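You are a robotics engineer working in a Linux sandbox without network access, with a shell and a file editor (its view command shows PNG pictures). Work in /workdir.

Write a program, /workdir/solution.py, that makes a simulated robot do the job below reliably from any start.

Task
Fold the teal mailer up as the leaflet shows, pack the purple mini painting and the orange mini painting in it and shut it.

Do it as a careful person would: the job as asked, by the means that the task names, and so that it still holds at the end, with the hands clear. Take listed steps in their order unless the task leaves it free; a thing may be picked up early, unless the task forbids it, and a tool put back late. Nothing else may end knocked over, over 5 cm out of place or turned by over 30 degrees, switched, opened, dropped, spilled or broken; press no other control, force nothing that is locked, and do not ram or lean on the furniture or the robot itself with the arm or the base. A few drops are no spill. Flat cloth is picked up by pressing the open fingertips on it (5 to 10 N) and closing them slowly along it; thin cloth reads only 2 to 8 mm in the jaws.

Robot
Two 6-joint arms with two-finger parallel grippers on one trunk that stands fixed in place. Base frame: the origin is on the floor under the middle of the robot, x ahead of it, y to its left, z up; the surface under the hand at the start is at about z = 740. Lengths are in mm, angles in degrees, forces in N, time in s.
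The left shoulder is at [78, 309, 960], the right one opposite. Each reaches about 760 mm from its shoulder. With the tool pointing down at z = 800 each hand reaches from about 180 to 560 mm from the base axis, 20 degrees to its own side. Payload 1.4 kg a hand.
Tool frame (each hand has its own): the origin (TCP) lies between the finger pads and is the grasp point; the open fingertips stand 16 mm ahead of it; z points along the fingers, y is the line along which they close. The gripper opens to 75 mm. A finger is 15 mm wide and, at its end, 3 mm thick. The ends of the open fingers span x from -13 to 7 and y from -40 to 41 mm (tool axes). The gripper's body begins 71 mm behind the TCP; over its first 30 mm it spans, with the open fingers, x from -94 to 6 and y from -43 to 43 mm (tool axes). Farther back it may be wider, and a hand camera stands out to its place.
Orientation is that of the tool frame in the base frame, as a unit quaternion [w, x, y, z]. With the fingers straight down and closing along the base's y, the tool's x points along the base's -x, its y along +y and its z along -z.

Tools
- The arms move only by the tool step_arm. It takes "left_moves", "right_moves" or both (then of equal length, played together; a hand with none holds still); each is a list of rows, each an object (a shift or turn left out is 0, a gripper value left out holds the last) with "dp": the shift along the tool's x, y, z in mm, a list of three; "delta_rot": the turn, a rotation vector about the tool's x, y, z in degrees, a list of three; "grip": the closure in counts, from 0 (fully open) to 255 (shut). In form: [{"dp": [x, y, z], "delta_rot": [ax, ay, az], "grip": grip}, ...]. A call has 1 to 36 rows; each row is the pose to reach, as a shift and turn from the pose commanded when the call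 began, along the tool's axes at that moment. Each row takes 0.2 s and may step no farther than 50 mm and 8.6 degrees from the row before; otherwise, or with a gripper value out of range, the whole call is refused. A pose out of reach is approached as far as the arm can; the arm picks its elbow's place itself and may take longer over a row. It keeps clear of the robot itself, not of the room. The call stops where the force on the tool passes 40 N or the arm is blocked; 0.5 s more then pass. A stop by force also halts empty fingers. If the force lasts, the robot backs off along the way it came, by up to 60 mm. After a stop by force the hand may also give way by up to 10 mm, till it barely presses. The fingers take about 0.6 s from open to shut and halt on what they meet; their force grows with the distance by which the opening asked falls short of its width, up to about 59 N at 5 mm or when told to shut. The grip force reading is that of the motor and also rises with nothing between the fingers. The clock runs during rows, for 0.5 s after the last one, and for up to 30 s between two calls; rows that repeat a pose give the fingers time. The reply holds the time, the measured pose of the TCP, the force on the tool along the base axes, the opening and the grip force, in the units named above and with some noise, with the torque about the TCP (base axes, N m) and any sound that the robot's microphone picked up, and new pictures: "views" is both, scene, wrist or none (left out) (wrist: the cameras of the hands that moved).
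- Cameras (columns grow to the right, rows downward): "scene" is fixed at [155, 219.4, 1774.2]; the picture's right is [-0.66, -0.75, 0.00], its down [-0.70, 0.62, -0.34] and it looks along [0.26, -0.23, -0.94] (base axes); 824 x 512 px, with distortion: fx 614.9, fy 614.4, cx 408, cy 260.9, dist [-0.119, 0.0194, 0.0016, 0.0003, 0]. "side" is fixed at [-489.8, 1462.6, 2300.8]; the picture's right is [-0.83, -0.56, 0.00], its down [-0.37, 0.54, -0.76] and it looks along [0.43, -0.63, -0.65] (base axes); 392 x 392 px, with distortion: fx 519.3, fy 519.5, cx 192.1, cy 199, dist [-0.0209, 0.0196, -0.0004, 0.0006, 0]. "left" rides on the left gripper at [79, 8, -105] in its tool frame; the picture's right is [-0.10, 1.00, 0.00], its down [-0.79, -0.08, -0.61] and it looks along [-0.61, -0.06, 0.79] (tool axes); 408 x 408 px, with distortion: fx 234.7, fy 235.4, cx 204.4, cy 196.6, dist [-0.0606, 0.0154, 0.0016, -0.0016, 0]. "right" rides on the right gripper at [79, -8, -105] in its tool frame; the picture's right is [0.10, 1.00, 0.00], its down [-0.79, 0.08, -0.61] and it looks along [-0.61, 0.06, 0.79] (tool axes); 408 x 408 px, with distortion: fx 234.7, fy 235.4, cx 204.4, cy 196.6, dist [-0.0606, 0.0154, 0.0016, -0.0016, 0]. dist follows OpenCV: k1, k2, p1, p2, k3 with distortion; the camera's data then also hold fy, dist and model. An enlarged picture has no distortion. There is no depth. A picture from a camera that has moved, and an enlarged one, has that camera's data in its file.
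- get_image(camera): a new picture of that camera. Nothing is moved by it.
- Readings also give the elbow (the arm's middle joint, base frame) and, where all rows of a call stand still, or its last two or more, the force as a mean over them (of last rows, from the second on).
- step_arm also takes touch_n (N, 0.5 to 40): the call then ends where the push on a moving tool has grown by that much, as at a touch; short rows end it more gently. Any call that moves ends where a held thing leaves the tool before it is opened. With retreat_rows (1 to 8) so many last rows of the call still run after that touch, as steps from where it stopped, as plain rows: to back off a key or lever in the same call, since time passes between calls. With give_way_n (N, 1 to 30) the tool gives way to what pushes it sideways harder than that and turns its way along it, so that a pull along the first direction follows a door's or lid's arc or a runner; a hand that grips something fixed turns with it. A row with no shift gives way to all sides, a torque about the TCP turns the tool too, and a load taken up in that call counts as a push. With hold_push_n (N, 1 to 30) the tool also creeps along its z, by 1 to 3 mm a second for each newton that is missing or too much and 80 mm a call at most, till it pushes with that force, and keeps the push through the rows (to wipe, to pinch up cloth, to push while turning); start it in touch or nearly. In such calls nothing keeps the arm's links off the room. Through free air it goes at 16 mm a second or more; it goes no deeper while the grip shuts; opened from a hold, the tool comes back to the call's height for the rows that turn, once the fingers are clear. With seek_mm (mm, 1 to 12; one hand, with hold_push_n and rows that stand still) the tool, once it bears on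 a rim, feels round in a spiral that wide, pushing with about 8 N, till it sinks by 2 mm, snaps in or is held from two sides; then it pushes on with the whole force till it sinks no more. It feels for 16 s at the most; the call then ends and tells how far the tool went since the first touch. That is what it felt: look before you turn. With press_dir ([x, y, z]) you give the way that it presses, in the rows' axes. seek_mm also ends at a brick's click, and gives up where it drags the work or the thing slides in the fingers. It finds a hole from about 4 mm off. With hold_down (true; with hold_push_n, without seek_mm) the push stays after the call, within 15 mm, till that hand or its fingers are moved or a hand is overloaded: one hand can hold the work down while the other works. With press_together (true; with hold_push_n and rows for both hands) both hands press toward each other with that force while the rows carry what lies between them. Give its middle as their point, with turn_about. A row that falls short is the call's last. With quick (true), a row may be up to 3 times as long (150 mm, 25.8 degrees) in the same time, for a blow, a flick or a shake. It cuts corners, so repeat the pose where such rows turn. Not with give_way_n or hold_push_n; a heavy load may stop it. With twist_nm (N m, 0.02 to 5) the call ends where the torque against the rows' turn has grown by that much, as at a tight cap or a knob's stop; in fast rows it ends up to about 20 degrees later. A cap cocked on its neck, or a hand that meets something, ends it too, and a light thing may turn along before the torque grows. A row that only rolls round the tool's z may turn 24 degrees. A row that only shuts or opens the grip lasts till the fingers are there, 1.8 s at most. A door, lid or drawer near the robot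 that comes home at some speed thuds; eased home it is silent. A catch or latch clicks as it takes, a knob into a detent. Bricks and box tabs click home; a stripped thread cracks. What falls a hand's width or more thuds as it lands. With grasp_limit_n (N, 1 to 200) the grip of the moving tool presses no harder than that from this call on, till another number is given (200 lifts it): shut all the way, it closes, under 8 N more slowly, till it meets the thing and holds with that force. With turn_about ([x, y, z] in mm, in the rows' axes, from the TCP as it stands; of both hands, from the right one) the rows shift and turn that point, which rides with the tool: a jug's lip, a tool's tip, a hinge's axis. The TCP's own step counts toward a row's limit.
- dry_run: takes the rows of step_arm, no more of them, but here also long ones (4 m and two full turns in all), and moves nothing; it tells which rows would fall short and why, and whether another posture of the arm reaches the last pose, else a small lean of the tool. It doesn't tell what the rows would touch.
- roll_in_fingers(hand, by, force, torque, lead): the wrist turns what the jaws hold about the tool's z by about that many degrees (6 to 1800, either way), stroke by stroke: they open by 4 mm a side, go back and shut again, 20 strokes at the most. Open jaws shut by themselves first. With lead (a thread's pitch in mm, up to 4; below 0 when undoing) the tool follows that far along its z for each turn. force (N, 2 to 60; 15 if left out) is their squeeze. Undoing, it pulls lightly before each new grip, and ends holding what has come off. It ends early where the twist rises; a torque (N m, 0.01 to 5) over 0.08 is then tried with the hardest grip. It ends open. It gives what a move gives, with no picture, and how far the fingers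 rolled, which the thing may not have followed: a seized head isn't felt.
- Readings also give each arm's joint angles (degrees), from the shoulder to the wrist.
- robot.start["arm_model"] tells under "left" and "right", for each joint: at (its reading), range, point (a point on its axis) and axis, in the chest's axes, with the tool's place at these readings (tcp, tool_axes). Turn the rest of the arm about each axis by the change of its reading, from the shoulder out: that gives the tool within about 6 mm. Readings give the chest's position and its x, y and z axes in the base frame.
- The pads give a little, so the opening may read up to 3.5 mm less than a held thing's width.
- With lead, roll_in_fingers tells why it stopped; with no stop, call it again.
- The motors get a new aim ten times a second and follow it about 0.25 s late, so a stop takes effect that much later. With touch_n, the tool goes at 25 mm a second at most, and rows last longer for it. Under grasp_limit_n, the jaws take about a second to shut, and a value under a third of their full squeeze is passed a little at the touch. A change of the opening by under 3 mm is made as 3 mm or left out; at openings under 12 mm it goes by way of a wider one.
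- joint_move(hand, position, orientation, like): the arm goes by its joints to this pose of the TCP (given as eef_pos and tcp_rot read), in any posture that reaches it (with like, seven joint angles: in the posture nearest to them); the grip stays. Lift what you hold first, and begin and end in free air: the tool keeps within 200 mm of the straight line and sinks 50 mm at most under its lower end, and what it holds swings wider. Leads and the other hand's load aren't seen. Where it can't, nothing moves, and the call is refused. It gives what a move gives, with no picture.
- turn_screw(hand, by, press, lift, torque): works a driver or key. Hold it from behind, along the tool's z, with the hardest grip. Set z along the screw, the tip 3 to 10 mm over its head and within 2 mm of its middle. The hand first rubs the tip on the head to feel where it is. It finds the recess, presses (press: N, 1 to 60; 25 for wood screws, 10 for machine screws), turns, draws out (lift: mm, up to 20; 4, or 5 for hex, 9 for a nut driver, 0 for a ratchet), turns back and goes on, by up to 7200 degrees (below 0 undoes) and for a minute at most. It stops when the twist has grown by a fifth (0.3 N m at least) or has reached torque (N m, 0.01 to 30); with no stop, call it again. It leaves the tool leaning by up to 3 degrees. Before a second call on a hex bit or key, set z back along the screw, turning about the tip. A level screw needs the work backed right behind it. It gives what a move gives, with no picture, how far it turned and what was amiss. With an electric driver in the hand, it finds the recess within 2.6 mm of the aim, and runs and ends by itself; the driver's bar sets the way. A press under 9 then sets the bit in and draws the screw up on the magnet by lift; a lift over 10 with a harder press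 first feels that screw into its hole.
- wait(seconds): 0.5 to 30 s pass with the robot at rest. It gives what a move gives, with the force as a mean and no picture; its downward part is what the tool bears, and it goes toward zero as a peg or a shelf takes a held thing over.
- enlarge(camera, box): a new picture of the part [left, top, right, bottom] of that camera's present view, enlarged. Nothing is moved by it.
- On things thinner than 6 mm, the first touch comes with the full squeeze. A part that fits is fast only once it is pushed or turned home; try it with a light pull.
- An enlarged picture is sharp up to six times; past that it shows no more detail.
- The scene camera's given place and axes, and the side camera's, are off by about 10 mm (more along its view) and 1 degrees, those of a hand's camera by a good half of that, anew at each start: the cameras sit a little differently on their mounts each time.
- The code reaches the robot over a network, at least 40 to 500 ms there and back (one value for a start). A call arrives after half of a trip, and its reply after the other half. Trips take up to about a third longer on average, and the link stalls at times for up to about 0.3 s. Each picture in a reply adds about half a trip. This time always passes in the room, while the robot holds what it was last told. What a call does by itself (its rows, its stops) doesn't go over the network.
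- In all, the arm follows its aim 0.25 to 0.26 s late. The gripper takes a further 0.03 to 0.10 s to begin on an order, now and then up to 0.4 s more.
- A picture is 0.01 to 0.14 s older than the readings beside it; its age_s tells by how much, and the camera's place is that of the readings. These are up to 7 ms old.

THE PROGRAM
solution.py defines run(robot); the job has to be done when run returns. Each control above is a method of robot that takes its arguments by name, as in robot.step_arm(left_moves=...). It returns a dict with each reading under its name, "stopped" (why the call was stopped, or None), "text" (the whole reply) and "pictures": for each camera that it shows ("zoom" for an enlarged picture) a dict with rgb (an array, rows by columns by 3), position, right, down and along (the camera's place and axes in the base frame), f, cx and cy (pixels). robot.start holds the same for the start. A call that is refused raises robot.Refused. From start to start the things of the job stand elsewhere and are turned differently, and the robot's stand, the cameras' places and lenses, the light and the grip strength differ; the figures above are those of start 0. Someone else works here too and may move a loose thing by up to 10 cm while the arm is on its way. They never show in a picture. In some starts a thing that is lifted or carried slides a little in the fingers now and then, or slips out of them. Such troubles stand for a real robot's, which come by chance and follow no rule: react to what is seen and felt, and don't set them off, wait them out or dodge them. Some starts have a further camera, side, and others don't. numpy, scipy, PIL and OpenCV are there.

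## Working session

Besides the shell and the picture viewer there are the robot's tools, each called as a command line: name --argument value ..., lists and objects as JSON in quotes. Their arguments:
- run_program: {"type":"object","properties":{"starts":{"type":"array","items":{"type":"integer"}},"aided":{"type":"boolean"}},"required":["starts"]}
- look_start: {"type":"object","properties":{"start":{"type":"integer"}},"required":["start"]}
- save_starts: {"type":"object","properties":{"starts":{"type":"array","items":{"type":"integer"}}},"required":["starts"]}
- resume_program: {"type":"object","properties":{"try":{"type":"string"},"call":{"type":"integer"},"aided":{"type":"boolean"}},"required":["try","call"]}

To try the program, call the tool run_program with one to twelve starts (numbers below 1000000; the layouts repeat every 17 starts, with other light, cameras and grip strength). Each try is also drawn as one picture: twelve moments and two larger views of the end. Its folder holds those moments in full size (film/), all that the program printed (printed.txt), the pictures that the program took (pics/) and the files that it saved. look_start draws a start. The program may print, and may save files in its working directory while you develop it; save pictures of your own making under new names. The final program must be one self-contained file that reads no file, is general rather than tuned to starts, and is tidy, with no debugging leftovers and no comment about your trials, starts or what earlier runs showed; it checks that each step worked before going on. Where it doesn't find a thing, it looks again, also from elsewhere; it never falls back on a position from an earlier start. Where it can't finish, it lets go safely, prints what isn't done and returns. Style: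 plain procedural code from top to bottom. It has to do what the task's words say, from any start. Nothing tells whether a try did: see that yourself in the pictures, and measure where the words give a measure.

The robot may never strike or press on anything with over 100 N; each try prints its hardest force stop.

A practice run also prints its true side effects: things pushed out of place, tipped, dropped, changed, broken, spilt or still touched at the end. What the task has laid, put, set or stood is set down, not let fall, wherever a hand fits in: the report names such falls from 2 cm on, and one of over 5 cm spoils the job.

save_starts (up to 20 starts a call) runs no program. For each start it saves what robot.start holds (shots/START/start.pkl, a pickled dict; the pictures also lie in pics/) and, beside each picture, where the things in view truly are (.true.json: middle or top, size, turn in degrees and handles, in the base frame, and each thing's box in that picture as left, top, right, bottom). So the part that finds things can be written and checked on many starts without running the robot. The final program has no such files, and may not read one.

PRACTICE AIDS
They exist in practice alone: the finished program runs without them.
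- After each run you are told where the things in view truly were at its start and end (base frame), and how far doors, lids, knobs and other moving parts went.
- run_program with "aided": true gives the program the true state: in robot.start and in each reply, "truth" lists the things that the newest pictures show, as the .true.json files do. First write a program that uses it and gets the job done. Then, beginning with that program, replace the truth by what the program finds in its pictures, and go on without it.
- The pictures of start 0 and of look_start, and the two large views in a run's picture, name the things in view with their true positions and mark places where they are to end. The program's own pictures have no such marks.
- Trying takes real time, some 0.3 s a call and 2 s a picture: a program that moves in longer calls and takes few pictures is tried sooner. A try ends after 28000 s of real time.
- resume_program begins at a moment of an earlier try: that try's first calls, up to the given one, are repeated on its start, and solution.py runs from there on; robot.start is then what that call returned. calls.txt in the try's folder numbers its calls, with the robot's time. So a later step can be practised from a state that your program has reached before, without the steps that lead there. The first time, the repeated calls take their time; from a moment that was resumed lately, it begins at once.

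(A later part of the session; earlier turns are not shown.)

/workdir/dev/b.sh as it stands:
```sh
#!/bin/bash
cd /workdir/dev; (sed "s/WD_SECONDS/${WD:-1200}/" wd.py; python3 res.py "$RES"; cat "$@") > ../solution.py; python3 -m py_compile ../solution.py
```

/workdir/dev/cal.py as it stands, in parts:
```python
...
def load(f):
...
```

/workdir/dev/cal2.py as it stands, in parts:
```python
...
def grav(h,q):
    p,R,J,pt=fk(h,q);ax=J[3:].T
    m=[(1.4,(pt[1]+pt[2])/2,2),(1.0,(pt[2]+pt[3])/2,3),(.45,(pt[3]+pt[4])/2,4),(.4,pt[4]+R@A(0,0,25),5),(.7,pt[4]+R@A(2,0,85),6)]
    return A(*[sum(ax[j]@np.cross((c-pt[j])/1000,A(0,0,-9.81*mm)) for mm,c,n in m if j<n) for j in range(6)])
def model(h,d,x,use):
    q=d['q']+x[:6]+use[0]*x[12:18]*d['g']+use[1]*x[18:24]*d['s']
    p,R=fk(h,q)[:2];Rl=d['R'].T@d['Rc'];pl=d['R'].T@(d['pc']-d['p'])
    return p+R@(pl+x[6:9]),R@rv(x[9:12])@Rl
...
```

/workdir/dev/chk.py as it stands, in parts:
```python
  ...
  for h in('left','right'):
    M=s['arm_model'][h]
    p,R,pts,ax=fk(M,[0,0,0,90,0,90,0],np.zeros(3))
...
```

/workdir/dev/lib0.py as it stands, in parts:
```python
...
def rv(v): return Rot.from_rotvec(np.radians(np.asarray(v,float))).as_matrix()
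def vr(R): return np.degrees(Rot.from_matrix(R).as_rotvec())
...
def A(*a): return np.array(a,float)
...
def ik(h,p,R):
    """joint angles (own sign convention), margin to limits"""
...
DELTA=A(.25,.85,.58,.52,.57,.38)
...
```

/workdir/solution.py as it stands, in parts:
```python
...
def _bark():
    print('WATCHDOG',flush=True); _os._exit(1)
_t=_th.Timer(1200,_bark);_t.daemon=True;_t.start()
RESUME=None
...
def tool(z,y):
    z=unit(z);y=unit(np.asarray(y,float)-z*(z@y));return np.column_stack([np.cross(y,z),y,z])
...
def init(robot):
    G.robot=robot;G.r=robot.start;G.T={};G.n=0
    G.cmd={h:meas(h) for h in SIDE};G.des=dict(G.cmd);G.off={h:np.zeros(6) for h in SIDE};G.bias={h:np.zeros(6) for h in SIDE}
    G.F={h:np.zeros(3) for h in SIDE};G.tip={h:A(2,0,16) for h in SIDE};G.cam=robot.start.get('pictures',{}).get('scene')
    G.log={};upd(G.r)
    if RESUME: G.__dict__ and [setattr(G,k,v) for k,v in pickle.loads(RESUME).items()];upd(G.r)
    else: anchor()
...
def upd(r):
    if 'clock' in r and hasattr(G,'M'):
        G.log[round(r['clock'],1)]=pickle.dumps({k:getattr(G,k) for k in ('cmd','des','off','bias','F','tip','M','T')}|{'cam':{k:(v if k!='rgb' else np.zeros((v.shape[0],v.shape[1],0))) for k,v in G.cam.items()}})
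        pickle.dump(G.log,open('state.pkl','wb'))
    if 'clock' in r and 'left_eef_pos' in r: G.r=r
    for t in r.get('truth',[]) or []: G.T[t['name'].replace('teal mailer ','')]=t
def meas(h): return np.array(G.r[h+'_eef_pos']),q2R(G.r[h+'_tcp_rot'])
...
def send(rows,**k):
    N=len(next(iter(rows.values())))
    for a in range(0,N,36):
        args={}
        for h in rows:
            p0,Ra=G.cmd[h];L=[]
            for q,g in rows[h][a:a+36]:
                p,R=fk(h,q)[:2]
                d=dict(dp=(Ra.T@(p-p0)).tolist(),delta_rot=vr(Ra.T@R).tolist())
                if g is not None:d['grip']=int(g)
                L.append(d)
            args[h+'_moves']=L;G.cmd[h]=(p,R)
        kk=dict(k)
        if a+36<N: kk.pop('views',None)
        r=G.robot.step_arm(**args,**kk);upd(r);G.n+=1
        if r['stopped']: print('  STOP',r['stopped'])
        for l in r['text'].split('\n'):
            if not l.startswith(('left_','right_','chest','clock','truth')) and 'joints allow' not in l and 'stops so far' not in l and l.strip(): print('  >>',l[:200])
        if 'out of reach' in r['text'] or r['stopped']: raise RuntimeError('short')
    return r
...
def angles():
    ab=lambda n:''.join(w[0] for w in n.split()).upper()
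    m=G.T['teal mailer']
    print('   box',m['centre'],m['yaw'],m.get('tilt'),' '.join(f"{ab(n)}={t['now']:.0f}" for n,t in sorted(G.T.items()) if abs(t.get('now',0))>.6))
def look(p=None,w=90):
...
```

View /workdir/pics/m.png

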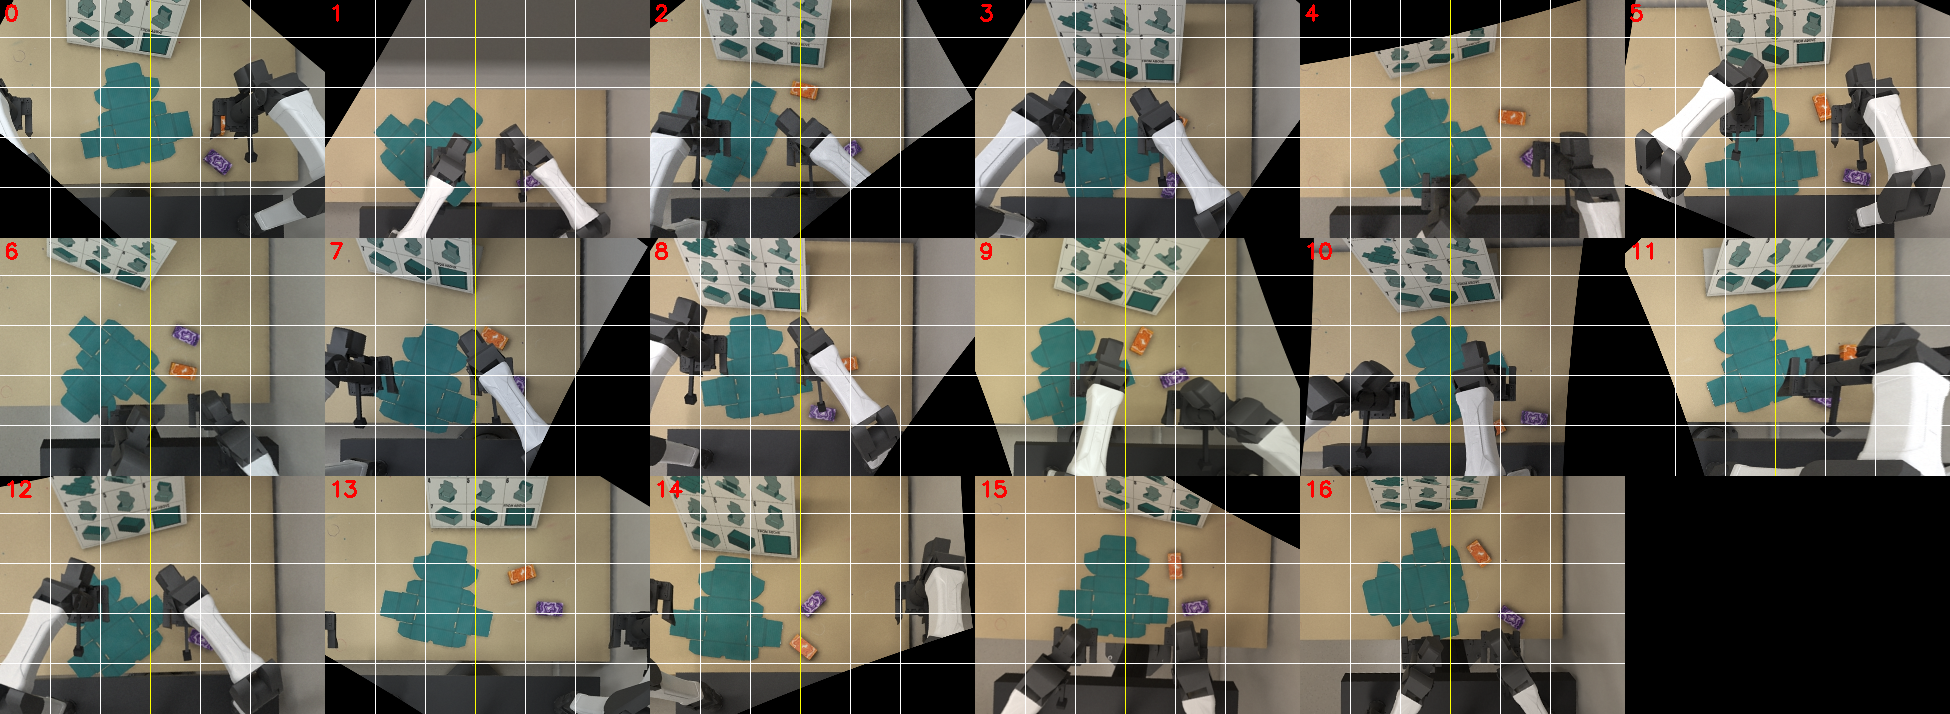

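```bash
cd /workdir/dev; cat > cal3.py <<'E'
exec(open('cal2.py').read().split("for f in")[0])
Ds=[pickle.load(open(f,'rb')) for f in ('pnp.pkl','cal11.pkl','cal8.pkl')]
for D in Ds:
  for d in D:
    d['g']=grav(d['h'],d['q']);d['s']=np.clip((ik(d['h'],*d['cmd'])[0]-d['q'])/DELTA,-1,1)
print(np.mean([d['s'] for d in Ds[1]],0),np.mean([abs(d['s']) for d in Ds[1]],0),np.mean([d['g'] for d in Ds[1]],0))
def res(x,pri=True):
    o=[];P_=[]
    for k,D in enumerate(Ds):
        y=x[12+28*k:40+28*k];Rw=rv([0,0,y[24]]);c=A(380,80,740)
        for d in D:
            p,R=model(d['h'],d,np.r_[y[:12] if d['h']=='left' else y[12:24],x[:12]],(1,1))
            pt=Rw@(d['pt']-c)+c+y[25:28];Rt=Rw@d['Rt'];l=A(0,0,140)
            o.append(np.r_[(p+R@l)-(pt+Rt@l),vr(R@Rt.T)*2])
        P_+=[y[:24]*np.tile(np.r_[[1.5]*3,[.3]*3,[.12]*3,[1.5]*3],2),y[24:]*A(2,1.5,1.5,3)]
    return np.r_[np.ravel(o),np.concatenate(P_),x[:12]*.2] if pri else np.array(o)
r=least_squares(res,np.zeros(12+84),max_nfev=6);e=res(r.x,False)
print('rms',np.sqrt((e**2).mean(0)));np.set_printoptions(precision=3);print(r.x[:6],r.x[6:12]);np.set_printoptions(precision=2)
for k in range(3): y=r.x[12+28*k:40+28*k];print(y[:6],y[12:18],y[24:])
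E
python3 cal3.py
```

```text
[ 0.09 -0.05  0.05 -0.18  0.05  0.13] [0.74 0.9  0.8  0.84 0.93 0.81] [ 0.    9.35  4.66  0.09 -0.07 -0.  ]
rms [0.66 0.7  0.58 0.36 0.38 0.29]
[0.    0.04  0.043 0.394 0.011 1.365] [-0.189 -0.05  -0.041 -0.068 -0.063 -0.06 ]
[ 0.32 -0.48  0.25  0.    0.02  0.51] [-0.12 -0.36 -0.02  0.03  0.17 -0.18] [ 0.26 -2.29  0.04 -0.02]
[ 0.14 -0.7   0.24 -1.35  0.37  1.7 ] [ 0.8  -0.71  0.42 -3.37 -0.07 -2.71] [1.05 3.32 2.05 0.  ]
[-0.29 -0.03 -0.21  0.03  1.77 -0.88] [-0.2  -0.56  0.45 -0.34  0.66 -3.44] [-0.08 -1.59  0.61 -0.02]
```

```bash
mkdir -p /workdir/dev/src; cd /workdir/dev/src; cat > 10_head.py <<'E'
"""Fold the teal mailer, pack the two mini paintings and shut it.

Lengths are in mm, angles in degrees, forces in N. The mailer's frame has its
origin on the table under the middle of the base panel, X to the right wall,
Y to the lid and Z up.
"""
import cv2
import numpy as np
from scipy.optimize import least_squares
from scipy.spatial.transform import Rotation

S = {}  # what is known about the arms and the things, filled in by run()
SIDE = {"left": 1, "right": -1}
OTHER = {"left": "right", "right": "left"}
TABLE = 740.0


class Trouble(Exception):
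    """A step could not be done or did not have its effect."""


# ---------------------------------------------------------------- geometry

def vec(*values):
    return np.array(values, float)


UP = vec(0, 0, 1)


def unit(v):
    return np.asarray(v, float) / np.linalg.norm(v)


def sin(degrees):
    return np.sin(np.radians(degrees))


def cos(degrees):
    return np.cos(np.radians(degrees))


def wrap(degrees):
    return (degrees + 180) % 360 - 180


def rot(vector):
    """Rotation matrix of a rotation vector in degrees."""
    return cv2.Rodrigues(np.radians(np.asarray(vector, float)))[0]


def rotvec(matrix):
    return np.degrees(Rotation.from_matrix(matrix).as_rotvec())


def tool_axes(z, y):
    """Orientation with the fingers along z that closes as nearly along y as it can."""
    z = unit(z)
    y = unit(y - z * (z @ y))
    return np.column_stack([np.cross(y, z), y, z])


def leaning(toward, degrees):
    """Direction of the fingers when the wrist leans that far toward a level direction."""
    return -UP * cos(degrees) - unit(toward) * sin(degrees)


DOWN = tool_axes(-UP, vec(0, 1, 0))

E
cat > 20_arm.py <<'E'
# ---------------------------------------------------------------- the arms

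WRIST_TO_TCP = vec(44.05, 0, 166.25)
FLANGE = vec([0, 0, 1], [0, 1, 0], [-1, 0, 0])
TIP = vec(2, 0, 16)  # end of the shut fingers, in the tool frame
STIFFNESS = np.radians([80, 80, 80, 10, 10, 10])  # N m for each degree of lag
FRICTION = vec(.25, .85, .58, .52, .57, .38)  # lag at which a joint starts to move
FLEX = vec(.04, .04, .04, .4, .4, .4)  # degrees for each N m, unseen by the motors
PLAY = vec(.19, .05, .04, .07, .06, .06)
SHUT, OPEN = 0.0, 75.0


def arm_pose(hand, q):
    """TCP, orientation, and the joints' axes and places for six joint angles."""
    swing = rot([0, 0, q[0]])
    base = vec(60, 300 * SIDE[hand], 960)
    upper, fore, link = (swing @ rot([0, a, 0]) for a in np.cumsum(q[1:4]))
    shoulder = base + swing @ vec(20, 0, 0)
    elbow = shoulder + upper @ vec(0, 0, 264)
    pitch = elbow + fore @ vec(245, 0, 60)
    wrist = pitch + link @ vec(74.05, 0, 0)
    yawed = link @ rot([0, 0, q[4]])
    axes = yawed @ rot([q[5], 0, 0]) @ FLANGE
    joints = vec(UP, swing[:, 1], swing[:, 1], swing[:, 1], link[:, 2], yawed[:, 0])
    return wrist + axes @ WRIST_TO_TCP, axes, joints, vec(base, shoulder, elbow, pitch, wrist, wrist)


def arm_joints(hand, tcp, axes):
    """Joint angles for a pose, and how many degrees they stay within their ranges."""
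    wrist = tcp - axes @ WRIST_TO_TCP - vec(60, 300 * SIDE[hand], 960)
    swing = np.arctan2(wrist[1], wrist[0])
    m = rot([0, 0, -np.degrees(swing)]) @ axes @ FLANGE.T
    pitch = np.arctan2(-m[2, 0], m[0, 0])
    r = np.hypot(*wrist[:2]) - 20 - 74.05 * np.cos(pitch)
    z = wrist[2] + 74.05 * np.sin(pitch)
    upper, fore = 264.0, np.hypot(245, 60)
    spare = upper + fore - np.hypot(r, z)
    d = min(np.hypot(r, z), upper + fore - .01)
    shoulder = np.arctan2(r, z) - np.arccos((upper ** 2 + d * d - fore ** 2) / (2 * upper * d))
    elbow = np.pi - np.arccos((upper ** 2 + fore ** 2 - d * d) / (2 * upper * fore)) - np.arctan2(245, 60)
    q = np.degrees([swing, shoulder, elbow, pitch - shoulder - elbow,
                    np.arcsin(np.clip(m[1, 0], -1, 1)), np.arctan2(-m[1, 2], m[1, 1])])
    return q, min(88 - abs(q[3]), 88 - abs(q[4]), 118 - abs(q[5]), 85 - q[2], q[2] + 70, spare - 2)


def weight_torque(hand, q):
    _, axes, joints, at = arm_pose(hand, q)
    masses = [(1.4, (at[1] + at[2]) / 2, 2), (1.0, (at[2] + at[3]) / 2, 3), (.45, (at[3] + at[4]) / 2, 4),
              (.4, at[4] + axes @ vec(0, 0, 25), 5), (.7, at[4] + axes @ vec(2, 0, 85), 6)]
    torque = np.zeros(6)
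    for kg, centre, carried_by in masses:
        lever = (centre - at[:carried_by]) / 1000
        torque[:carried_by] += (joints[:carried_by] * np.cross(lever, -9.81 * kg * UP)).sum(1)
    return torque


def lever_arms(hand, q, tip):
    """Joint torques (rows) for unit forces (columns) at a point of the tool."""
    tcp, axes, joints, at = arm_pose(hand, q)
    return np.cross(joints, tcp + axes @ tip - at) / 1000


def give(hand, q, lead, load):
    """How far the links stand from the motors' readings, apart from the zero offsets."""
    return FLEX * (weight_torque(hand, q) - load) - PLAY * lead / FRICTION


def read_pose(hand):
    reply = S["reply"]
    w, x, y, z = reply[hand + "_tcp_rot"]
    return vec(*reply[hand + "_eef_pos"]), Rotation.from_quat([x, y, z, w]).as_matrix()


def read_joints(hand):
    """The links' angles as well as they are known, without the zero offsets."""
    arm = S[hand]
    q = arm_joints(hand, *read_pose(hand))[0]
    return q + give(hand, q, arm["lead"], lever_arms(hand, q, arm["tip"]) @ arm["push"])


def true_pose(hand):
    return arm_pose(hand, read_joints(hand) + S[hand]["zero"])[:2]


def true_tip(hand):
    tcp, axes = true_pose(hand)
    return tcp + axes @ S[hand]["tip"]


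def opening(hand):
    return S["reply"][hand + "_opening"]


def take_over(hand):
    """Start planning afresh from where the arm stands."""
    arm = S[hand]
    arm.update(command=read_pose(hand), lead=np.zeros(6), trim=np.zeros(6), push=np.zeros(3))
    arm["pose"] = true_pose(hand)


def way(point, axes, width=None, push=(0, 0, 0), tip=TIP):
    """A waypoint: where a point of the tool is to be, and the force that it is to exert."""
    return dict(point=vec(*point), axes=axes, width=width, push=vec(*push), tip=tip)


def margin(hand, waypoint):
    tcp = waypoint["point"] - waypoint["axes"] @ waypoint["tip"]
    q, spare = arm_joints(hand, tcp, waypoint["axes"])
    return spare - np.abs(S[hand]["zero"][3:]).max() if spare < 10 else spare


def motor_aim(hand, tcp, axes, push, tip):
    """Joint command that gets the tool to a true pose against friction, flex and a load."""
    arm = S[hand]
    q = arm_joints(hand, tcp, axes)[0]
    arm["lead"] = np.clip(arm["lead"] + 6 * (q - arm_joints(hand, *arm["pose"])[0]), -FRICTION, FRICTION)
    arm.update(pose=(tcp, axes), push=push, tip=tip)
    load = lever_arms(hand, q, tip) @ push
    return q - arm["zero"] - give(hand, q, arm["lead"], load) + arm["lead"] + arm["trim"] + load / STIFFNESS


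def send(rows, **options):
    """Play lists of (joint command, opening), one for each hand that moves."""
    for first in range(0, len(next(iter(rows.values()))), 36):
        moves = {}
        for hand, own in rows.items():
            start, start_axes = S[hand]["command"]
            moves[hand + "_moves"] = []
            for q, width in own[first:first + 36]:
                tcp, axes = S[hand]["command"] = arm_pose(hand, q)[:2]
                row = dict(dp=(start_axes.T @ (tcp - start)).tolist(), delta_rot=rotvec(start_axes.T @ axes).tolist())
                if width is not None:
                    row["grip"] = int(np.clip(round(255 * (1 - width / OPEN)), 0, 255))
                moves[hand + "_moves"].append(row)
        reply = S["reply"] = S["robot"].step_arm(**moves, **options)
        if "click" in reply["text"]:
            S["clicks"] += 1
        if reply["stopped"] or "out of reach" in reply["text"]:
            for hand in rows:
                take_over(hand)
            raise Trouble("a move was cut short: %s" % (reply["stopped"] or "out of reach"))


def move(paths, step=22, turn=5, dwell=0, **options):
    """Take each hand in paths along straight lines through its waypoints, all in step."""
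    for hand, path in paths.items():
        if min(arm_joints(hand, w["point"] - w["axes"] @ w["tip"], w["axes"])[1] for w in path) < 0:
            raise Trouble("the %s arm can't reach a waypoint" % hand)
    rows = {hand: [] for hand in paths}
    for index in range(max(map(len, paths.values()))):
        legs, count = {}, 1
        for hand, path in paths.items():
            goal = path[min(index, len(path) - 1)]
            tcp, axes = S[hand]["pose"]
            point, push = tcp + axes @ goal["tip"], S[hand]["push"]
            shift, twist, more = goal["point"] - point, rotvec(axes.T @ goal["axes"]), goal["push"] - push
            legs[hand] = point, axes, push, shift, twist, more, goal
            count = max(count, np.linalg.norm(shift) / step, np.linalg.norm(twist) / turn, np.linalg.norm(more) / 1.5)
        for part in np.linspace(0, 1, int(np.ceil(count)) + 1)[1:]:
            for hand, (point, axes, push, shift, twist, more, goal) in legs.items():
                now = axes @ rot(twist * part)
                q = motor_aim(hand, point + shift * part - now @ goal["tip"], now, push + more * part, goal["tip"])
                rows[hand].append((q, goal["width"]))
    send({hand: own + own[-1:] * dwell for hand, own in rows.items()}, **options)


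def settle(*hands):
    """Nudge free hands the rest of the way that joint friction kept them from."""
    for _ in range(3):
        rows = {}
        for hand in hands:
            arm = S[hand]
            tcp, axes = arm["pose"]
            if np.linalg.norm(true_tip(hand) - tcp - axes @ arm["tip"]) < .9:
                continue
            error = arm_joints(hand, tcp, axes)[0] - read_joints(hand) - arm["zero"]
            lag = error + arm["lead"] + arm["trim"]
            sign = np.sign(error)
            lead = np.where(abs(error) > .07, sign * np.maximum(sign * lag, .75 * FRICTION), lag - error)
            arm["lead"] = np.clip(lead, -FRICTION, FRICTION)
            arm["trim"] = np.clip(lead - arm["lead"], -FRICTION, FRICTION)
            rows[hand] = [(motor_aim(hand, tcp, axes, arm["push"], arm["tip"]), None)]
        if not rows:
            return
        send(rows)


def here(hand, shift=(0, 0, 0), width=None, push=(0, 0, 0)):
    """The hand's present waypoint, shifted."""
    tcp, axes = S[hand]["pose"]
    tip = S[hand]["tip"]
    return way(tcp + axes @ tip + shift, axes, width, push, tip)


def swing_path(hand, goal, floor):
    """Waypoints to goal by way of the joints, so that no joint passes its end, kept above floor."""
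    start = arm_joints(hand, *S[hand]["pose"])[0]
    end = arm_joints(hand, goal["point"] - goal["axes"] @ goal["tip"], goal["axes"])[0]
    first = S[hand]["pose"][0] + S[hand]["pose"][1] @ goal["tip"]
    path = []
    for part in np.linspace(0, 1, 2 + int(np.abs(end - start).max() / 12))[1:]:
        tcp, axes = arm_pose(hand, start + (end - start) * part)[:2]
        point = tcp + axes @ goal["tip"]
        point[2] = max(point[2], min(floor, first[2] + (goal["point"][2] - first[2]) * part))
        path.append(dict(goal, point=point, axes=axes))
    return path


def travel(goals):
    """Swing hands through free air to their goals."""
    paths = {hand: swing_path(hand, goal, TABLE + 200) for hand, goal in goals.items()}
    move(paths, step=36, turn=6.5, grasp_limit_n=200)


def park(*hands):
    travel({hand: way((290, 290 * SIDE[hand], 930), DOWN) for hand in hands})


E
cat > 30_model.py <<'E'
# ---------------------------------------------------------------- the mailer's shape

def mirrored(half):
    """Outline from its right half."""
    return half + [(-x, y) for x, y in half[::-1] if x]


def make_panels():
    """For each panel: its parent, a point of its crease, the way it extends, and its flat outline."""
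    panels = {
        "base": (None, (0, 0), (0, 0), mirrored([(88.2, -56.5), (88.2, 56.5)])),
        "front": ("base", (0, -56.5), (0, -1), mirrored(
            [(0, -108.5), (5.5, -109.9), (9.5, -113.9), (10.9, -119.3), (85.8, -119.3), (85.8, -56.5)])),
        "back": ("base", (0, 56.5), (0, 1), mirrored([(85.8, 56.5), (85.8, 119.4)])),
        "lid": ("back", (0, 119.4), (0, 1), mirrored([(77.8, 119.4), (77.8, 228.6)])),
        "flap": ("lid", (0, 228.6), (0, 1), mirrored(
            [(72.5, 228.6), (72.5, 262), (70.8, 270.6), (66, 278), (58.9, 282.7), (50.2, 284.3)])),
    }
    ear = [(85, 59.8), (133.6, 59.8), (137.6, 63.8), (137.6, 101.4), (112.3, 115.4), (85, 117.2)]
    for hand in SIDE:
        s = -SIDE[hand]
        sided = {
            "front ear": ("front", 85, [(x, -y) for x, y in ear]),
            "back ear": ("back", 85, ear),
            "outer": ("base", 88.2, [(88.2, -57.9), (151.7, -57.9), (151.7, 57.9), (88.2, 57.9)]),
            "top": (hand + " outer", 151.2, [(151.7, -53.7), (158, -53.7), (158, 53.7), (151.7, 53.7)]),
            "inner": (hand + " top", 158, [(158, -53.7), (219.4, -50.8), (219.4, -40), (222.5, -38.3), (222.5, -20.3),
                                           (219.4, -18.5), (219.4, 18.5), (222.5, 20.3), (222.5, 38.3), (219.4, 40),
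                                           (219.4, 50.8), (158, 53.7)]),
            "wing": ("lid", 77.3, [(77.8, 122.1), (85.9, 123.3), (95, 126.9), (104.1, 133.5), (113, 142.1),
                                   (122, 153.7), (130.9, 167.4), (130.9, 202.5), (77.8, 221.2)]),
        }
        for name, (parent, crease, outline) in sided.items():
            panels[hand + " " + name] = (parent, (s * crease, 0), (s, 0), [(s * x, y) for x, y in outline])
    return panels


PANELS = make_panels()
HALF = 1.5  # half the card's thickness


def edge_samples(outline):
    """Points along an outline in the card's middle plane, and their outward normals."""
    corners = vec(*outline)
    following = np.roll(corners, -1, 0)
    sense = np.sign((corners[:, 0] * following[:, 1] - corners[:, 1] * following[:, 0]).sum())
    points, normals = [], []
    for a, b in zip(corners, following):
        length = np.linalg.norm(b - a)
        for along in np.linspace(2, length - 2, int(length / 4)) if length > 6 else []:
            points.append([*(a + (b - a) * along / length), HALF])
            normals.append(sense * vec(b[1] - a[1], a[0] - b[0], 0) / length)
    return vec(*points), vec(*normals)


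EDGES = {name: edge_samples(panel[3]) for name, panel in PANELS.items()}


def panel_frames(place, folds):
    """Rotation and shift that take each panel from the flat blank to where it stands."""
    frames = {}
    for name, (parent, crease, outward, _) in PANELS.items():
        if parent is None:
            frames[name] = rot([0, 0, place[2]]), vec(place[0], place[1], TABLE)
            continue
        turn = rot(np.cross(vec(*outward, 0), UP) * folds.get(name, 0))
        pivot = vec(*crease, HALF)
        axes, shift = frames[parent]
        frames[name] = axes @ turn, shift + axes @ (pivot - turn @ pivot)
    return frames


def at(x, y, z):
    """A point of the mailer's frame in the base frame."""
    return vec(S["place"][0], S["place"][1], TABLE) + along(x, y, z)


def along(x, y, z):
    """A direction of the mailer's frame in the base frame."""
    return rot([0, 0, S["place"][2]]) @ vec(x, y, z)


E
cat > 40_vision.py <<'E'
# ---------------------------------------------------------------- seeing

def camera_of(picture):
    u, _, v = np.linalg.svd(np.column_stack([picture["right"], picture["down"], picture["along"]]))
    return dict(position=vec(*picture["position"]), axes=u @ v, rgb=picture["rgb"].astype(np.float32),
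                focal=vec(picture["f"], picture.get("fy", picture["f"])), centre=vec(picture["cx"], picture["cy"]),
                dist=picture.get("dist", [0] * 5))


def shifted(camera, change):
    """The camera turned about and shifted along its own axes."""
    return dict(camera, axes=camera["axes"] @ rot(change[:3]), position=camera["position"] + camera["axes"] @ change[3:])


def mounted(camera, hand, zero, mount):
    """A hand's camera where it truly is, given the joints' zero offsets and the mount's error."""
    tcp, axes = arm_pose(hand, camera["joints"] + zero)[:2]
    position, turn = camera["in_tool"]
    return shifted(dict(camera, position=tcp + axes @ position, axes=axes @ turn), mount)


def photo(name):
    """A new picture with the best known place of its camera."""
    camera = camera_of(S["robot"].get_image(camera=name)["pictures"][name])
    if name == "scene":
        return shifted(camera, S["scene error"])
    tcp, axes = read_pose(name)
    camera.update(joints=read_joints(name), in_tool=(axes.T @ (camera["position"] - tcp), axes.T @ camera["axes"]))
    return mounted(camera, name, S[name]["zero"], S[name]["mount"])


def project(camera, points):
    """Pixels of points; those behind or far beside the camera land well outside the picture."""
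    local = (points - camera["position"]) @ camera["axes"]
    depth = np.maximum(local[..., 2], 5)
    x, y = local[..., 0] / depth, local[..., 1] / depth
    k1, k2, p1, p2 = camera["dist"][:4]
    r2 = np.minimum(x * x + y * y, 2)
    scale, xy = 1 + k1 * r2 + k2 * r2 * r2, np.clip(x * y, -1, 1)
    bent = np.stack([x * scale + 2 * p1 * xy + p2 * (r2 + 2 * np.minimum(x * x, 2)),
                     y * scale + 2 * p2 * xy + p1 * (r2 + 2 * np.minimum(y * y, 2))], -1)
    return camera["centre"] + camera["focal"] * bent


def sample(image, pixels):
    pixels = pixels.astype(np.float32)
    return cv2.remap(image, pixels[..., 0], pixels[..., 1], cv2.INTER_LINEAR)


def tealness(rgb):
    return (rgb[..., 1] - rgb[..., 0]) / (rgb[..., 1] + rgb[..., 0] + 20)


def table_grid(centre, reach, cell, height=0):
    """Points of a level plane as a picture whose rows go along x and whose columns go along y."""
    steps = np.arange(-reach, reach + 1, cell)
    x, y = np.meshgrid(centre[0] + steps, centre[1] + steps, indexing="ij")
    return np.stack([x, y, np.full(x.shape, TABLE + height)], -1)


def silhouette(camera, frames):
    mask = np.zeros(camera["rgb"].shape[:2], np.uint8)
    for name, (axes, shift) in frames.items():
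        corners = vec(*PANELS[name][3])
        steps = np.linspace(corners, np.roll(corners, -1, 0), 4, endpoint=False, axis=1).reshape(-1, 2)
        for z in (0, 2 * HALF):
            pixels = project(camera, np.c_[steps, np.full(len(steps), z)] @ axes.T + shift)
            cv2.fillPoly(mask, [np.round(pixels * 8).astype(np.int32)], 255, shift=3)
    return mask


def search_mailer(camera, place, folds, reach, turns):
    """The place within reach of a guess, and among the given turns, where the mailer's shape fits best."""
    cell, size = 5, 300
    rgb = sample(camera["rgb"], project(camera, table_grid(place, size + reach, cell, 3)))
    seen = np.where(tealness(rgb) > .12, 1, np.where(rgb[..., 0] > 80, -1, 0)).astype(np.float32)
    pixels = project(camera, table_grid(place, size, cell, 3))
    above = dict(camera, rgb=np.zeros((400, 400)), axes=DOWN, focal=vec(1, 1) * .5 * (camera["position"][2] - TABLE),
                 centre=vec(200, 200) + .5 * (place[:2] - camera["position"][:2]) * (1, -1), dist=[0] * 5)
    pixels = project(above, table_grid(place, size, cell, 3))
    best = -np.inf, place
    for turn in turns:
        shape = sample(silhouette(above, panel_frames(place + (0, 0, turn), folds)), pixels) / np.float32(255)
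        score = cv2.matchTemplate(seen, 1.5 * shape - .5 * cv2.dilate(shape, np.ones((9, 9))), cv2.TM_CCORR)
        i, j = np.unravel_index(score.argmax(), score.shape)
        best = max(best, (score[i, j] / shape.sum(), place + (i * cell - reach, j * cell - reach, turn)),
                   key=lambda pair: pair[0])
    return best


def match_outline(camera, place, folds, reach):
    """Find the mailer's rim against its background within reach pixels of where the model has it."""
    frames = panel_frames(place, folds)
    mask = silhouette(camera, frames)
    offsets = np.arange(-reach - 6, reach + 6.1, .5)
    matches, expected = {}, 0
    for name, (axes, shift) in frames.items():
        points, normals = EDGES[name]

        def pixels_of(flat):
            return project(camera, flat @ axes.T + shift)

        middle = pixels_of(points)
        across = (pixels_of(points + np.cross(UP, normals)) - middle)[:, ::-1] * (1, -1)
        across /= np.linalg.norm(across, axis=1)[:, None] + 1e-9
        across *= np.sign(((pixels_of(points + normals) - middle) * across).sum(1))[:, None]
        points = points + np.sign(((pixels_of(points + UP) - middle) * across).sum(1))[:, None] * HALF * UP
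        pixels = pixels_of(points)
        rim = (sample(mask, (pixels + 2 * across)[None])[0] < 60) & (sample(mask, (pixels - 2 * across)[None])[0] > 200)
        if not rim.any():
            continue
        points, pixels, across = points[rim], pixels[rim], across[rim]
        rgb = sample(camera["rgb"], pixels[:, None] + across[:, None] * offsets[None, :, None])
        teal, red = tealness(rgb), rgb[..., 0]
        plausible = (np.maximum(teal[:, :-24], teal[:, 6:-18]) > .12) & (teal[:, 18:-6] < .02) & (red[:, 18:-6] > 70)
        rise = red[:, 14:-10] - red[:, 10:-14]
        peak = np.clip(np.where(plausible, rise, 0).argmax(1), 1, rise.shape[1] - 2)
        row = np.arange(len(peak))
        before, top, after = (rise[row, peak + k] for k in (-1, 0, 1))
        found = offsets[12 + peak] + np.clip(.25 * (before - after) / np.minimum(before - 2 * top + after, -1e-3), -.3, .3)
        good = plausible[row, peak] & (top > 15)
        expected += len(points)
        if good.any():
            matches[name] = points[good], (pixels + across * found[:, None])[good], across[good]
    return matches, expected


def misfit(camera, place, folds, matches):
    """Distance in pixels of each matched rim point from the model."""
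    frames = panel_frames(place, folds)
    points = np.vstack([m[0] @ frames[name][0].T + frames[name][1] for name, m in matches.items()])
    found, across = (np.vstack([m[k] for m in matches.values()]) for k in (1, 2))
    return ((project(camera, points) - found) * across).sum(1)


def fit_outline(model, values, weights, reaches=(24, 14, 8, 4, 3)):
    """Adjust values till model(values) = (camera, place, folds) fits the picture.

    Returns the values, the matches, and the number and share of rim points that agree.
    """
    prior = vec(*values)
    for reach in reaches:
        matches, expected = match_outline(*model(values), reach)
        if sum(len(m[0]) for m in matches.values()) < 15:
            return prior, {}, 0, 0
        values = least_squares(lambda v: np.r_[misfit(*model(v), matches), (v - prior) * weights], values,
                               loss="cauchy", f_scale=reach / 5, x_scale=1.0, max_nfev=12).x
    agree = (abs(misfit(*model(values), matches)) < 1).sum()
    return values, matches, agree, agree / expected


def fit_camera(camera, place):
    """Where a camera stands, judged by the flat blank at a given place."""
    rough = search_mailer(camera, place, {}, 60, range(-12, 13, 4))[1]
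    turn = rot([0, 0, place[2] - rough[2]])
    camera = dict(camera, axes=turn @ camera["axes"],
                  position=turn @ (camera["position"] - vec(*rough[:2], 0)) + vec(*place[:2], 0))
    change, matches, agree, share = fit_outline(lambda v: (shifted(camera, v), place, {}), np.zeros(6), .02)
    return shifted(camera, change), matches, agree, share


def calibration_views(hand, count):
    """Safe poses, as unlike as can be, from which the hand's camera sees the blank."""
    random = np.random.default_rng(0)
    views = []
    for _ in range(2500):
        point = vec(random.uniform(300, 480), SIDE[hand] * random.uniform(-60, 260), TABLE + random.uniform(70, 150))
        side = random.uniform(0, 360)
        axes = rot(vec(cos(side), sin(side), 0) * random.uniform(0, 50)) @ rot(UP * random.uniform(-90, 90)) @ DOWN
        lens, sight, wrist = point + axes @ vec(77, 0, -121), axes @ vec(-.61, 0, .79), point + axes @ vec(-46, 0, -182)
        if sight[2] > -.55 or lens[2] < TABLE + 140 or min(lens[0], wrist[0] - 40) < 220 or wrist[1] < -300:
            continue
        q, spare = arm_joints(hand, point - axes @ TIP, axes)
        off = np.linalg.norm(lens + sight * (TABLE - lens[2]) / sight[2] - at(0, 40, 0))
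        if spare > 12:
            views.append((off, q, way(point, axes, OPEN)))
    views = sorted(views, key=lambda view: view[0])
    views = views[:max(3 * count, sum(view[0] < 110 for view in views))]
    chosen = views[:1]
    while len(chosen) < count:
        chosen.append(max(views, key=lambda view: min(np.linalg.norm((view[1] - c[1]) * (2, 1, 1, 1, 1.5, .7)) for c in chosen)))
    return [view[2] for view in sorted(chosen, key=lambda view: view[1][5])]


def calibrate():
    """Find the joints' zero offsets and the cameras' mounts from pictures of the flat blank."""
    shots = []
    for hand in SIDE:
        for view in calibration_views(hand, 9):
            travel({hand: view})
            camera = photo(hand)
            _, matches, agree, share = fit_camera(camera, S["place"])
            if agree > 100 and share > .45:
                shots.append((hand, camera, matches))
        park(hand)
    if min(sum(shot[0] == hand for shot in shots) for hand in SIDE) < 5:
        return False

    def errors(v):
        own = {"left": v[:12], "right": v[12:24]}
        return np.concatenate([misfit(mounted(camera, hand, own[hand][:6], own[hand][6:]), S["place"] + v[24:], {}, matches)
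                               for hand, camera, matches in shots])

    weights = np.r_[np.tile([10, 10, 10, 2, 2, 2, 10, 10, 10, 1, 1, 1], 2), 0, 0, 0]
    v = least_squares(lambda v: np.r_[errors(v), v * weights], np.zeros(27), loss="soft_l1", f_scale=3, max_nfev=20).x
    if np.percentile(abs(errors(v)), 90) > 1.5:
        return False
    S["left"].update(zero=v[:6], mount=v[6:12])
    S["right"].update(zero=v[12:18], mount=v[18:24])
    S["place"] = S["place"] + v[24:]
    for hand in SIDE:
        S[hand]["pose"] = true_pose(hand)
    return True


E
cat > ../hook.py <<'E'

# ======== DEV HOOK
import pickle as _pk, os as _os, threading as _th, time as _time
np.set_printoptions(precision=1, suppress=True, linewidth=200)
TRUTH = {}
def _note(r):
    for t in (r.get('truth') or []): TRUTH[t['name'].replace('teal mailer ', '')] = dict(t, seen=r.get('clock'))
class Spy:
    def __init__(s, r): s.r = r; s.start = r.start; s.Refused = r.Refused; s.n = 0; _note(r.start)
    def __getattr__(s, k):
        def f(**a):
            r = getattr(s.r, k)(**a); s.n += 1; _note(r)
            for l in r['text'].split('\n'):
                if k in ('step_arm','wait') and not l.startswith(('left_', 'right_', 'chest', 'clock', 'truth')) and 'joints allow' not in l and 'stops so far' not in l and l.strip(): print('  >>', l[:160])
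            return r
        return f
def loc(p): return rot([0, 0, -S['place'][2]]) @ (p - at(0, 0, 0))
def truth(tag=''):
    ab = lambda n: ''.join(w[0] for w in n.split()).upper() + ('p' if n.endswith('top') else '')
    m = TRUTH.get('teal mailer')
    if m: print(f"  T{S['reply']['clock']:.0f} {tag} box", m['centre'], m['yaw'], m.get('tilt'), ' '.join(f"{ab(n)}={t['now']:.0f}" for n, t in sorted(TRUTH.items()) if abs(t.get('now', 0)) > .6))
def peek(tag='', w=100, p=None):
    c = shifted(S['cam0'], S['scene error']); u, v = project(c, at(0, 20, 40) if p is None else p); H, W = S['cam0']['rgb'].shape[:2]; wx = w * W / H
    S['robot'].enlarge(camera='scene', box=[int(max(0, u - wx)), int(max(0, v - w)), int(min(W, u + wx)), int(min(H, v + w))]); truth(tag)
def rep(*hs):
    print(f"   t{S['reply']['clock']:.0f}", *[f"{h[0]} {loc(true_tip(h))} e{loc(true_tip(h)) - loc(here(h)['point'])} o{opening(h):.1f}/{S['reply'][h+'_grip_force']:.1f}" for h in hs])
_CK = {}
def ck(name):
    _CK[name] = (S['robot'].n + S.get('n0', 0), _pk.dumps({k: ({a: b for a, b in v.items() if a not in ('pictures', 'arm_model', 'truth')} if k == 'reply' else v) for k, v in S.items() if k != 'robot'}))
    _pk.dump(_CK, open('ck.pkl', 'wb')); print('== ck', name, _CK[name][0], 't%.0f' % S['reply']['clock'])
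def _bark(): print('WATCHDOG', flush=True); _os._exit(1)
_t = _th.Timer(WD_SECONDS, _bark); _t.daemon = True; _t.start()
def dev_start(robot):
    robot = Spy(robot)
    if RESUME:
        n, blob = RESUME; S.update(_pk.loads(blob)); S['robot'] = robot; S['n0'] = n
    else:
        begin(robot); c = camera_of(robot.start['pictures']['scene']); c['rgb'] = np.zeros(c['rgb'].shape[:2] + (0,)); S['cam0'] = c
    return robot
E
cat > ../mk.py <<'E'
"""mk.py exp.py [run:checkpoint]"""
import sys,glob,pickle,os
os.chdir('/workdir/dev')
src=''.join(open(f).read() for f in sorted(glob.glob('src/*.py')))
if len(sys.argv)>1:
    res='None'
    if len(sys.argv)>2:
        n,name=sys.argv[2].split(':');d=glob.glob('/workdir/runs/%s*'%n.zfill(3))[0];c=pickle.load(open(d+'/ck.pkl','rb'))[name];res=repr(c);print('resume',os.path.basename(d),'call',c[0])
    src+='\nRESUME='+res+'\n'+open('hook.py').read().replace('WD_SECONDS',os.environ.get('WD','2400'))+open(sys.argv[1]).read()
compile(src,'solution.py','exec');open('../solution.py','w').write(src)
E
cat > 90_main.py <<'E'
# ---------------------------------------------------------------- the job

def begin(robot):
    S.update({"robot": robot, "reply": robot.start, "clicks": 0, "folds": {}, "scene error": np.zeros(6)})
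    for hand in SIDE:
        S[hand] = dict(zero=np.zeros(6), mount=np.zeros(6), tip=TIP)
        take_over(hand)
E
cat > ../x1.py <<'E'
def run(robot):
    dev_start(robot)
    park('left','right')
    cam=photo('scene');t=_time.time()
    sc,S['place']=search_mailer(cam,vec(380,100,0),{},300,range(-180,180,6));print(sc,S['place'],_time.time()-t)
    S['place'],_,a,sh=fit_outline(lambda v:(cam,v,{}),S['place'],0,(8,4,3));print(S['place'],a,sh)
    print(calibrate(),S['place']);truth()
    for h in SIDE: print(S[h]['zero'],S[h]['mount'])
    ck('cal')
E
cd ..; python3 mk.py x1.py; cat > t2.py <<'E'
import glob,pickle,time
exec(''.join(open(f).read() for f in sorted(glob.glob('src/*.py'))))
np.set_printoptions(precision=1,suppress=True)
import json
for s in range(17):
    st=pickle.load(open(f'../shots/{s}/start.pkl','rb'));cam=camera_of(st['pictures']['scene']);t=time.time()
    T=[x for x in json.load(open(f'../shots/{s}/pics/000_scene.true.json'))['things'] if x['name']=='teal mailer']
    sc,p=search_mailer(cam,vec(380,100,0),{},300,range(-180,180,6));t=time.time()-t
    p2,_,a,sh=fit_outline(lambda v:(cam,v,{}),p,0,(8,4,3))
    S['place']=p2;v=[len(calibration_views(h,9)) for h in SIDE]
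    print(s,round(sc,2),p,p2,a,round(sh,2),T and (T[0]['centre'],T[0]['yaw']),round(t,1),v)
E
python3 t2.py
```

```text
0 1.11 [410.  55. -78.] [411.9  56.  -77.9] 363 0.96 ([412.0, 61.0, 741.0], -79.0) 0.2 [9, 9]
1 0.68 [ 310.  210. -132.] [ 310.   209.9 -132.6] 251 0.66 ([335.0, 201.0, 741.0], -132.0) 0.2 [9, 9]
2 0.73 [410. 235. -24.] [406.5 236.8 -25.3] 153 0.41 ([400.0, 217.0, 741.0], -26.0) 0.2 [9, 9]
3 0.73 [ 315.  140. -168.] [ 311.   138.9 -166.3] 136 0.36 ([306.0, 155.0, 741.0], -166.0) 0.2 [9, 9]
4 1.03 [315.  60. -66.] [315.3  58.4 -66.1] 141 0.38 ([316.0, 67.0, 741.0], -66.0) 0.2 [9, 9]
5 0.87 [275.  55. -84.] [273.7  55.3 -83.4] 223 0.59 ([280.0, 42.0, 741.0], -84.0) 0.2 [9, 9]
6 1.01 [460. 130.  48.] [462.4 129.8  49.4] 211 0.57 ([454.0, 139.0, 741.0], 49.0) 0.2 [9, 9]
7 1.01 [ 315.  220. -108.] [ 315.3  217.2 -107.5] 199 0.53 ([323.0, 199.0, 741.0], -108.0) 0.2 [9, 9]
8 0.95 [360. 175. -84.] [358.7 174.1 -81.7] 291 0.78 ([337.0, 148.0, 741.0], -81.0) 0.2 [9, 9]
9 0.62 [345. 190. -72.] [345.7 187.  -70.2] 251 0.66 ([358.0, 193.0, 741.0], -69.0) 0.2 [9, 9]
10 0.63 [355. -20. -66.] [359.5 -25.8 -64. ] 230 0.61 ([380.0, -3.0, 741.0], -65.0) 0.2 [9, 9]
11 0.94 [400.  60. -72.] [400.1  54.4 -69.8] 300 0.79 ([405.0, 61.0, 741.0], -70.0) 0.2 [9, 9]
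12 0.83 [305. 125. -54.] [303.9 121.9 -53. ] 131 0.35 ([307.0, 132.0, 741.0], -55.0) 0.2 [9, 9]
13 1.11 [ 400.  155. -102.] [ 400.7  155.6 -101.5] 365 0.97 ([406.0, 162.0, 741.0], -101.0) 0.2 [9, 9]
14 1.09 [340. 295. -96.] [341.9 295.8 -96.5] 305 0.81 ([352.0, 299.0, 741.0], -97.0) 0.3 [9, 9]
15 1.02 [430.  50. -96.] [429.   49.1 -94.5] 332 0.88 ([416.0, 43.0, 741.0], -92.0) 0.3 [9, 9]
16 1.06 [520.  60.  12.] [519.9  62.2  12.5] 355 0.93 ([494.0, 83.0, 741.0], 12.0) 0.3 [9, 9]
```

run_program --starts '[11]' --aided true

```text
start 11: the program ran to its end; ended at 75 s after 40 calls; force stops 0; side effects: none; picture: runs/028_start11/film.png
truly, at the start (base frame, mm): teal mailer middle [405.0, 61.0, 741.0], turned -70.0 degrees; purple mini painting middle [314.0, -186.0, 749.0], turned -115.0 degrees; teal mailer inside top [409.0, 62.0, 743.0], turned -70.0 degrees; orange mini painting middle [477.0, -279.0, 749.0], turned 2.0 degrees; teal mailer left front ear middle [285.0, 134.0, 741.0], turned to -0.0 degrees (shut 90.0, open 0.0); teal mailer front wall middle [323.0, 30.0, 741.0], turned to 0.0 degrees (shut 90.0, open 0.0); teal mailer left outer wall middle [363.0, 173.0, 741.0], turned to -0.0 degrees (shut 90.0, open 0.0); teal mailer left wall top middle [351.0, 206.0, 741.0], turned to 0.0 degrees (shut 90.0, open 0.0); teal mailer right front ear middle [362.0, -72.0, 741.0], turned to -0.0 degrees (shut 90.0, open 0.0); teal mailer left inner wall middle [339.0, 238.0, 741.0], turned to 0.0 degrees (shut 90.0, open 0.0); teal mailer right inner wall middle [471.0, -117.0, 741.0], turned to 0.0 degrees (shut 90.0, open 0.0); teal mailer left back ear middle [448.0, 194.0, 741.0], turned to 0.0 degrees (shut 90.0, open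 0.0); teal mailer right wall top middle [459.0, -84.0, 741.0], turned to 0.0 degrees (shut 90.0, open 0.0); teal mailer back wall middle [488.0, 91.0, 741.0], turned to -0.0 degrees (shut 90.0, open 0.0); teal mailer right outer wall middle [447.0, -52.0, 741.0], turned to -0.0 degrees (shut 90.0, open 0.0); teal mailer right back ear middle [524.0, -12.0, 741.0], turned to 0.0 degrees (shut 90.0, open 0.0)
truly, at the end (base frame, mm): teal mailer middle [405.0, 61.0, 741.0], turned -70.0 degrees; purple mini painting middle [314.0, -186.0, 749.0], turned -115.0 degrees; teal mailer inside top [409.0, 62.0, 743.0], turned -70.0 degrees; orange mini painting middle [477.0, -279.0, 749.0], turned 2.0 degrees; teal mailer left inner wall middle [339.0, 238.0, 741.0], turned to 0.0 degrees (shut 90.0, open 0.0); teal mailer left wall top middle [351.0, 206.0, 741.0], turned to 0.0 degrees (shut 90.0, open 0.0); teal mailer left outer wall middle [363.0, 173.0, 741.0], turned to -0.0 degrees (shut 90.0, open 0.0); teal mailer left front ear middle [285.0, 134.0, 741.0], turned to -0.0 degrees (shut 90.0, open 0.0); teal mailer left back ear middle [448.0, 194.0, 741.0], turned to 0.0 degrees (shut 90.0, open 0.0); teal mailer right front ear middle [362.0, -72.0, 741.0], turned to -0.0 degrees (shut 90.0, open 0.0); teal mailer right inner wall middle [471.0, -117.0, 741.0], turned to 0.0 degrees (shut 90.0, open 0.0); teal mailer left lid wing middle [534.0, 216.0, 741.0], turned to 0.0 degrees (shut 90.0, open 0.0); teal mailer front wall middle [323.0, 30.0, 741.0], turned to 0.0 degrees (shut 90.0, open 0.0); teal mailer right wall top middle [459.0, -84.0, 741.0], turned to 0.0 degrees (shut 90.0, open 0.0); teal mailer back wall middle [488.0, 91.0, 741.0], turned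 to -0.0 degrees (shut 90.0, open 0.0); teal mailer right outer wall middle [447.0, -52.0, 741.0], turned to -0.0 degrees (shut 90.0, open 0.0)
truly, parts that move: teal mailer left front ear turns from 90 (shut) to 0 (open) degrees: -0 at the start, -0 to -0 on the way, -0 at the end; teal mailer front wall turns from 90 (shut) to 0 (open) degrees: 0 at the start, 0 to 0 on the way, 0 at the end; teal mailer left outer wall turns from 90 (shut) to 0 (open) degrees: -0 at the start, -0 to -0 on the way, -0 at the end; teal mailer left wall top turns from 90 (shut) to 0 (open) degrees: 0 at the start, 0 to 0 on the way, 0 at the end; teal mailer right front ear turns from 90 (shut) to 0 (open) degrees: -0 at the start, -0 to -0 on the way, -0 at the end; teal mailer left inner wall turns from 90 (shut) to 0 (open) degrees: 0 at the start, 0 to 0 on the way, 0 at the end; teal mailer right inner wall turns from 90 (shut) to 0 (open) degrees: 0 at the start, 0 to 0 on the way, 0 at the end; teal mailer left back ear turns from 90 (shut) to 0 (open) degrees: 0 at the start, 0 to 0 on the way, 0 at the end
0.43390554 [400.  60. -72.] 0.2570912837982178
[400.2  54.4 -69.8] 218 0.5736842105263158
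True [411.9  66.  -69. ]
  T75  box [405.0, 61.0, 741.0] -70.0 0 
[ 0.8 -0.6 -0.2 -1.1  0.3  2.3] [ 0.  -0.4 -0.1 -5.3 -4.4 -1.7]
[ 0.5 -0.5 -0.5 -2.7  0.2 -3. ] [ 0.   0.1 -0.1  3.1 -5.8  2.4]
== ck cal 40 t75
```

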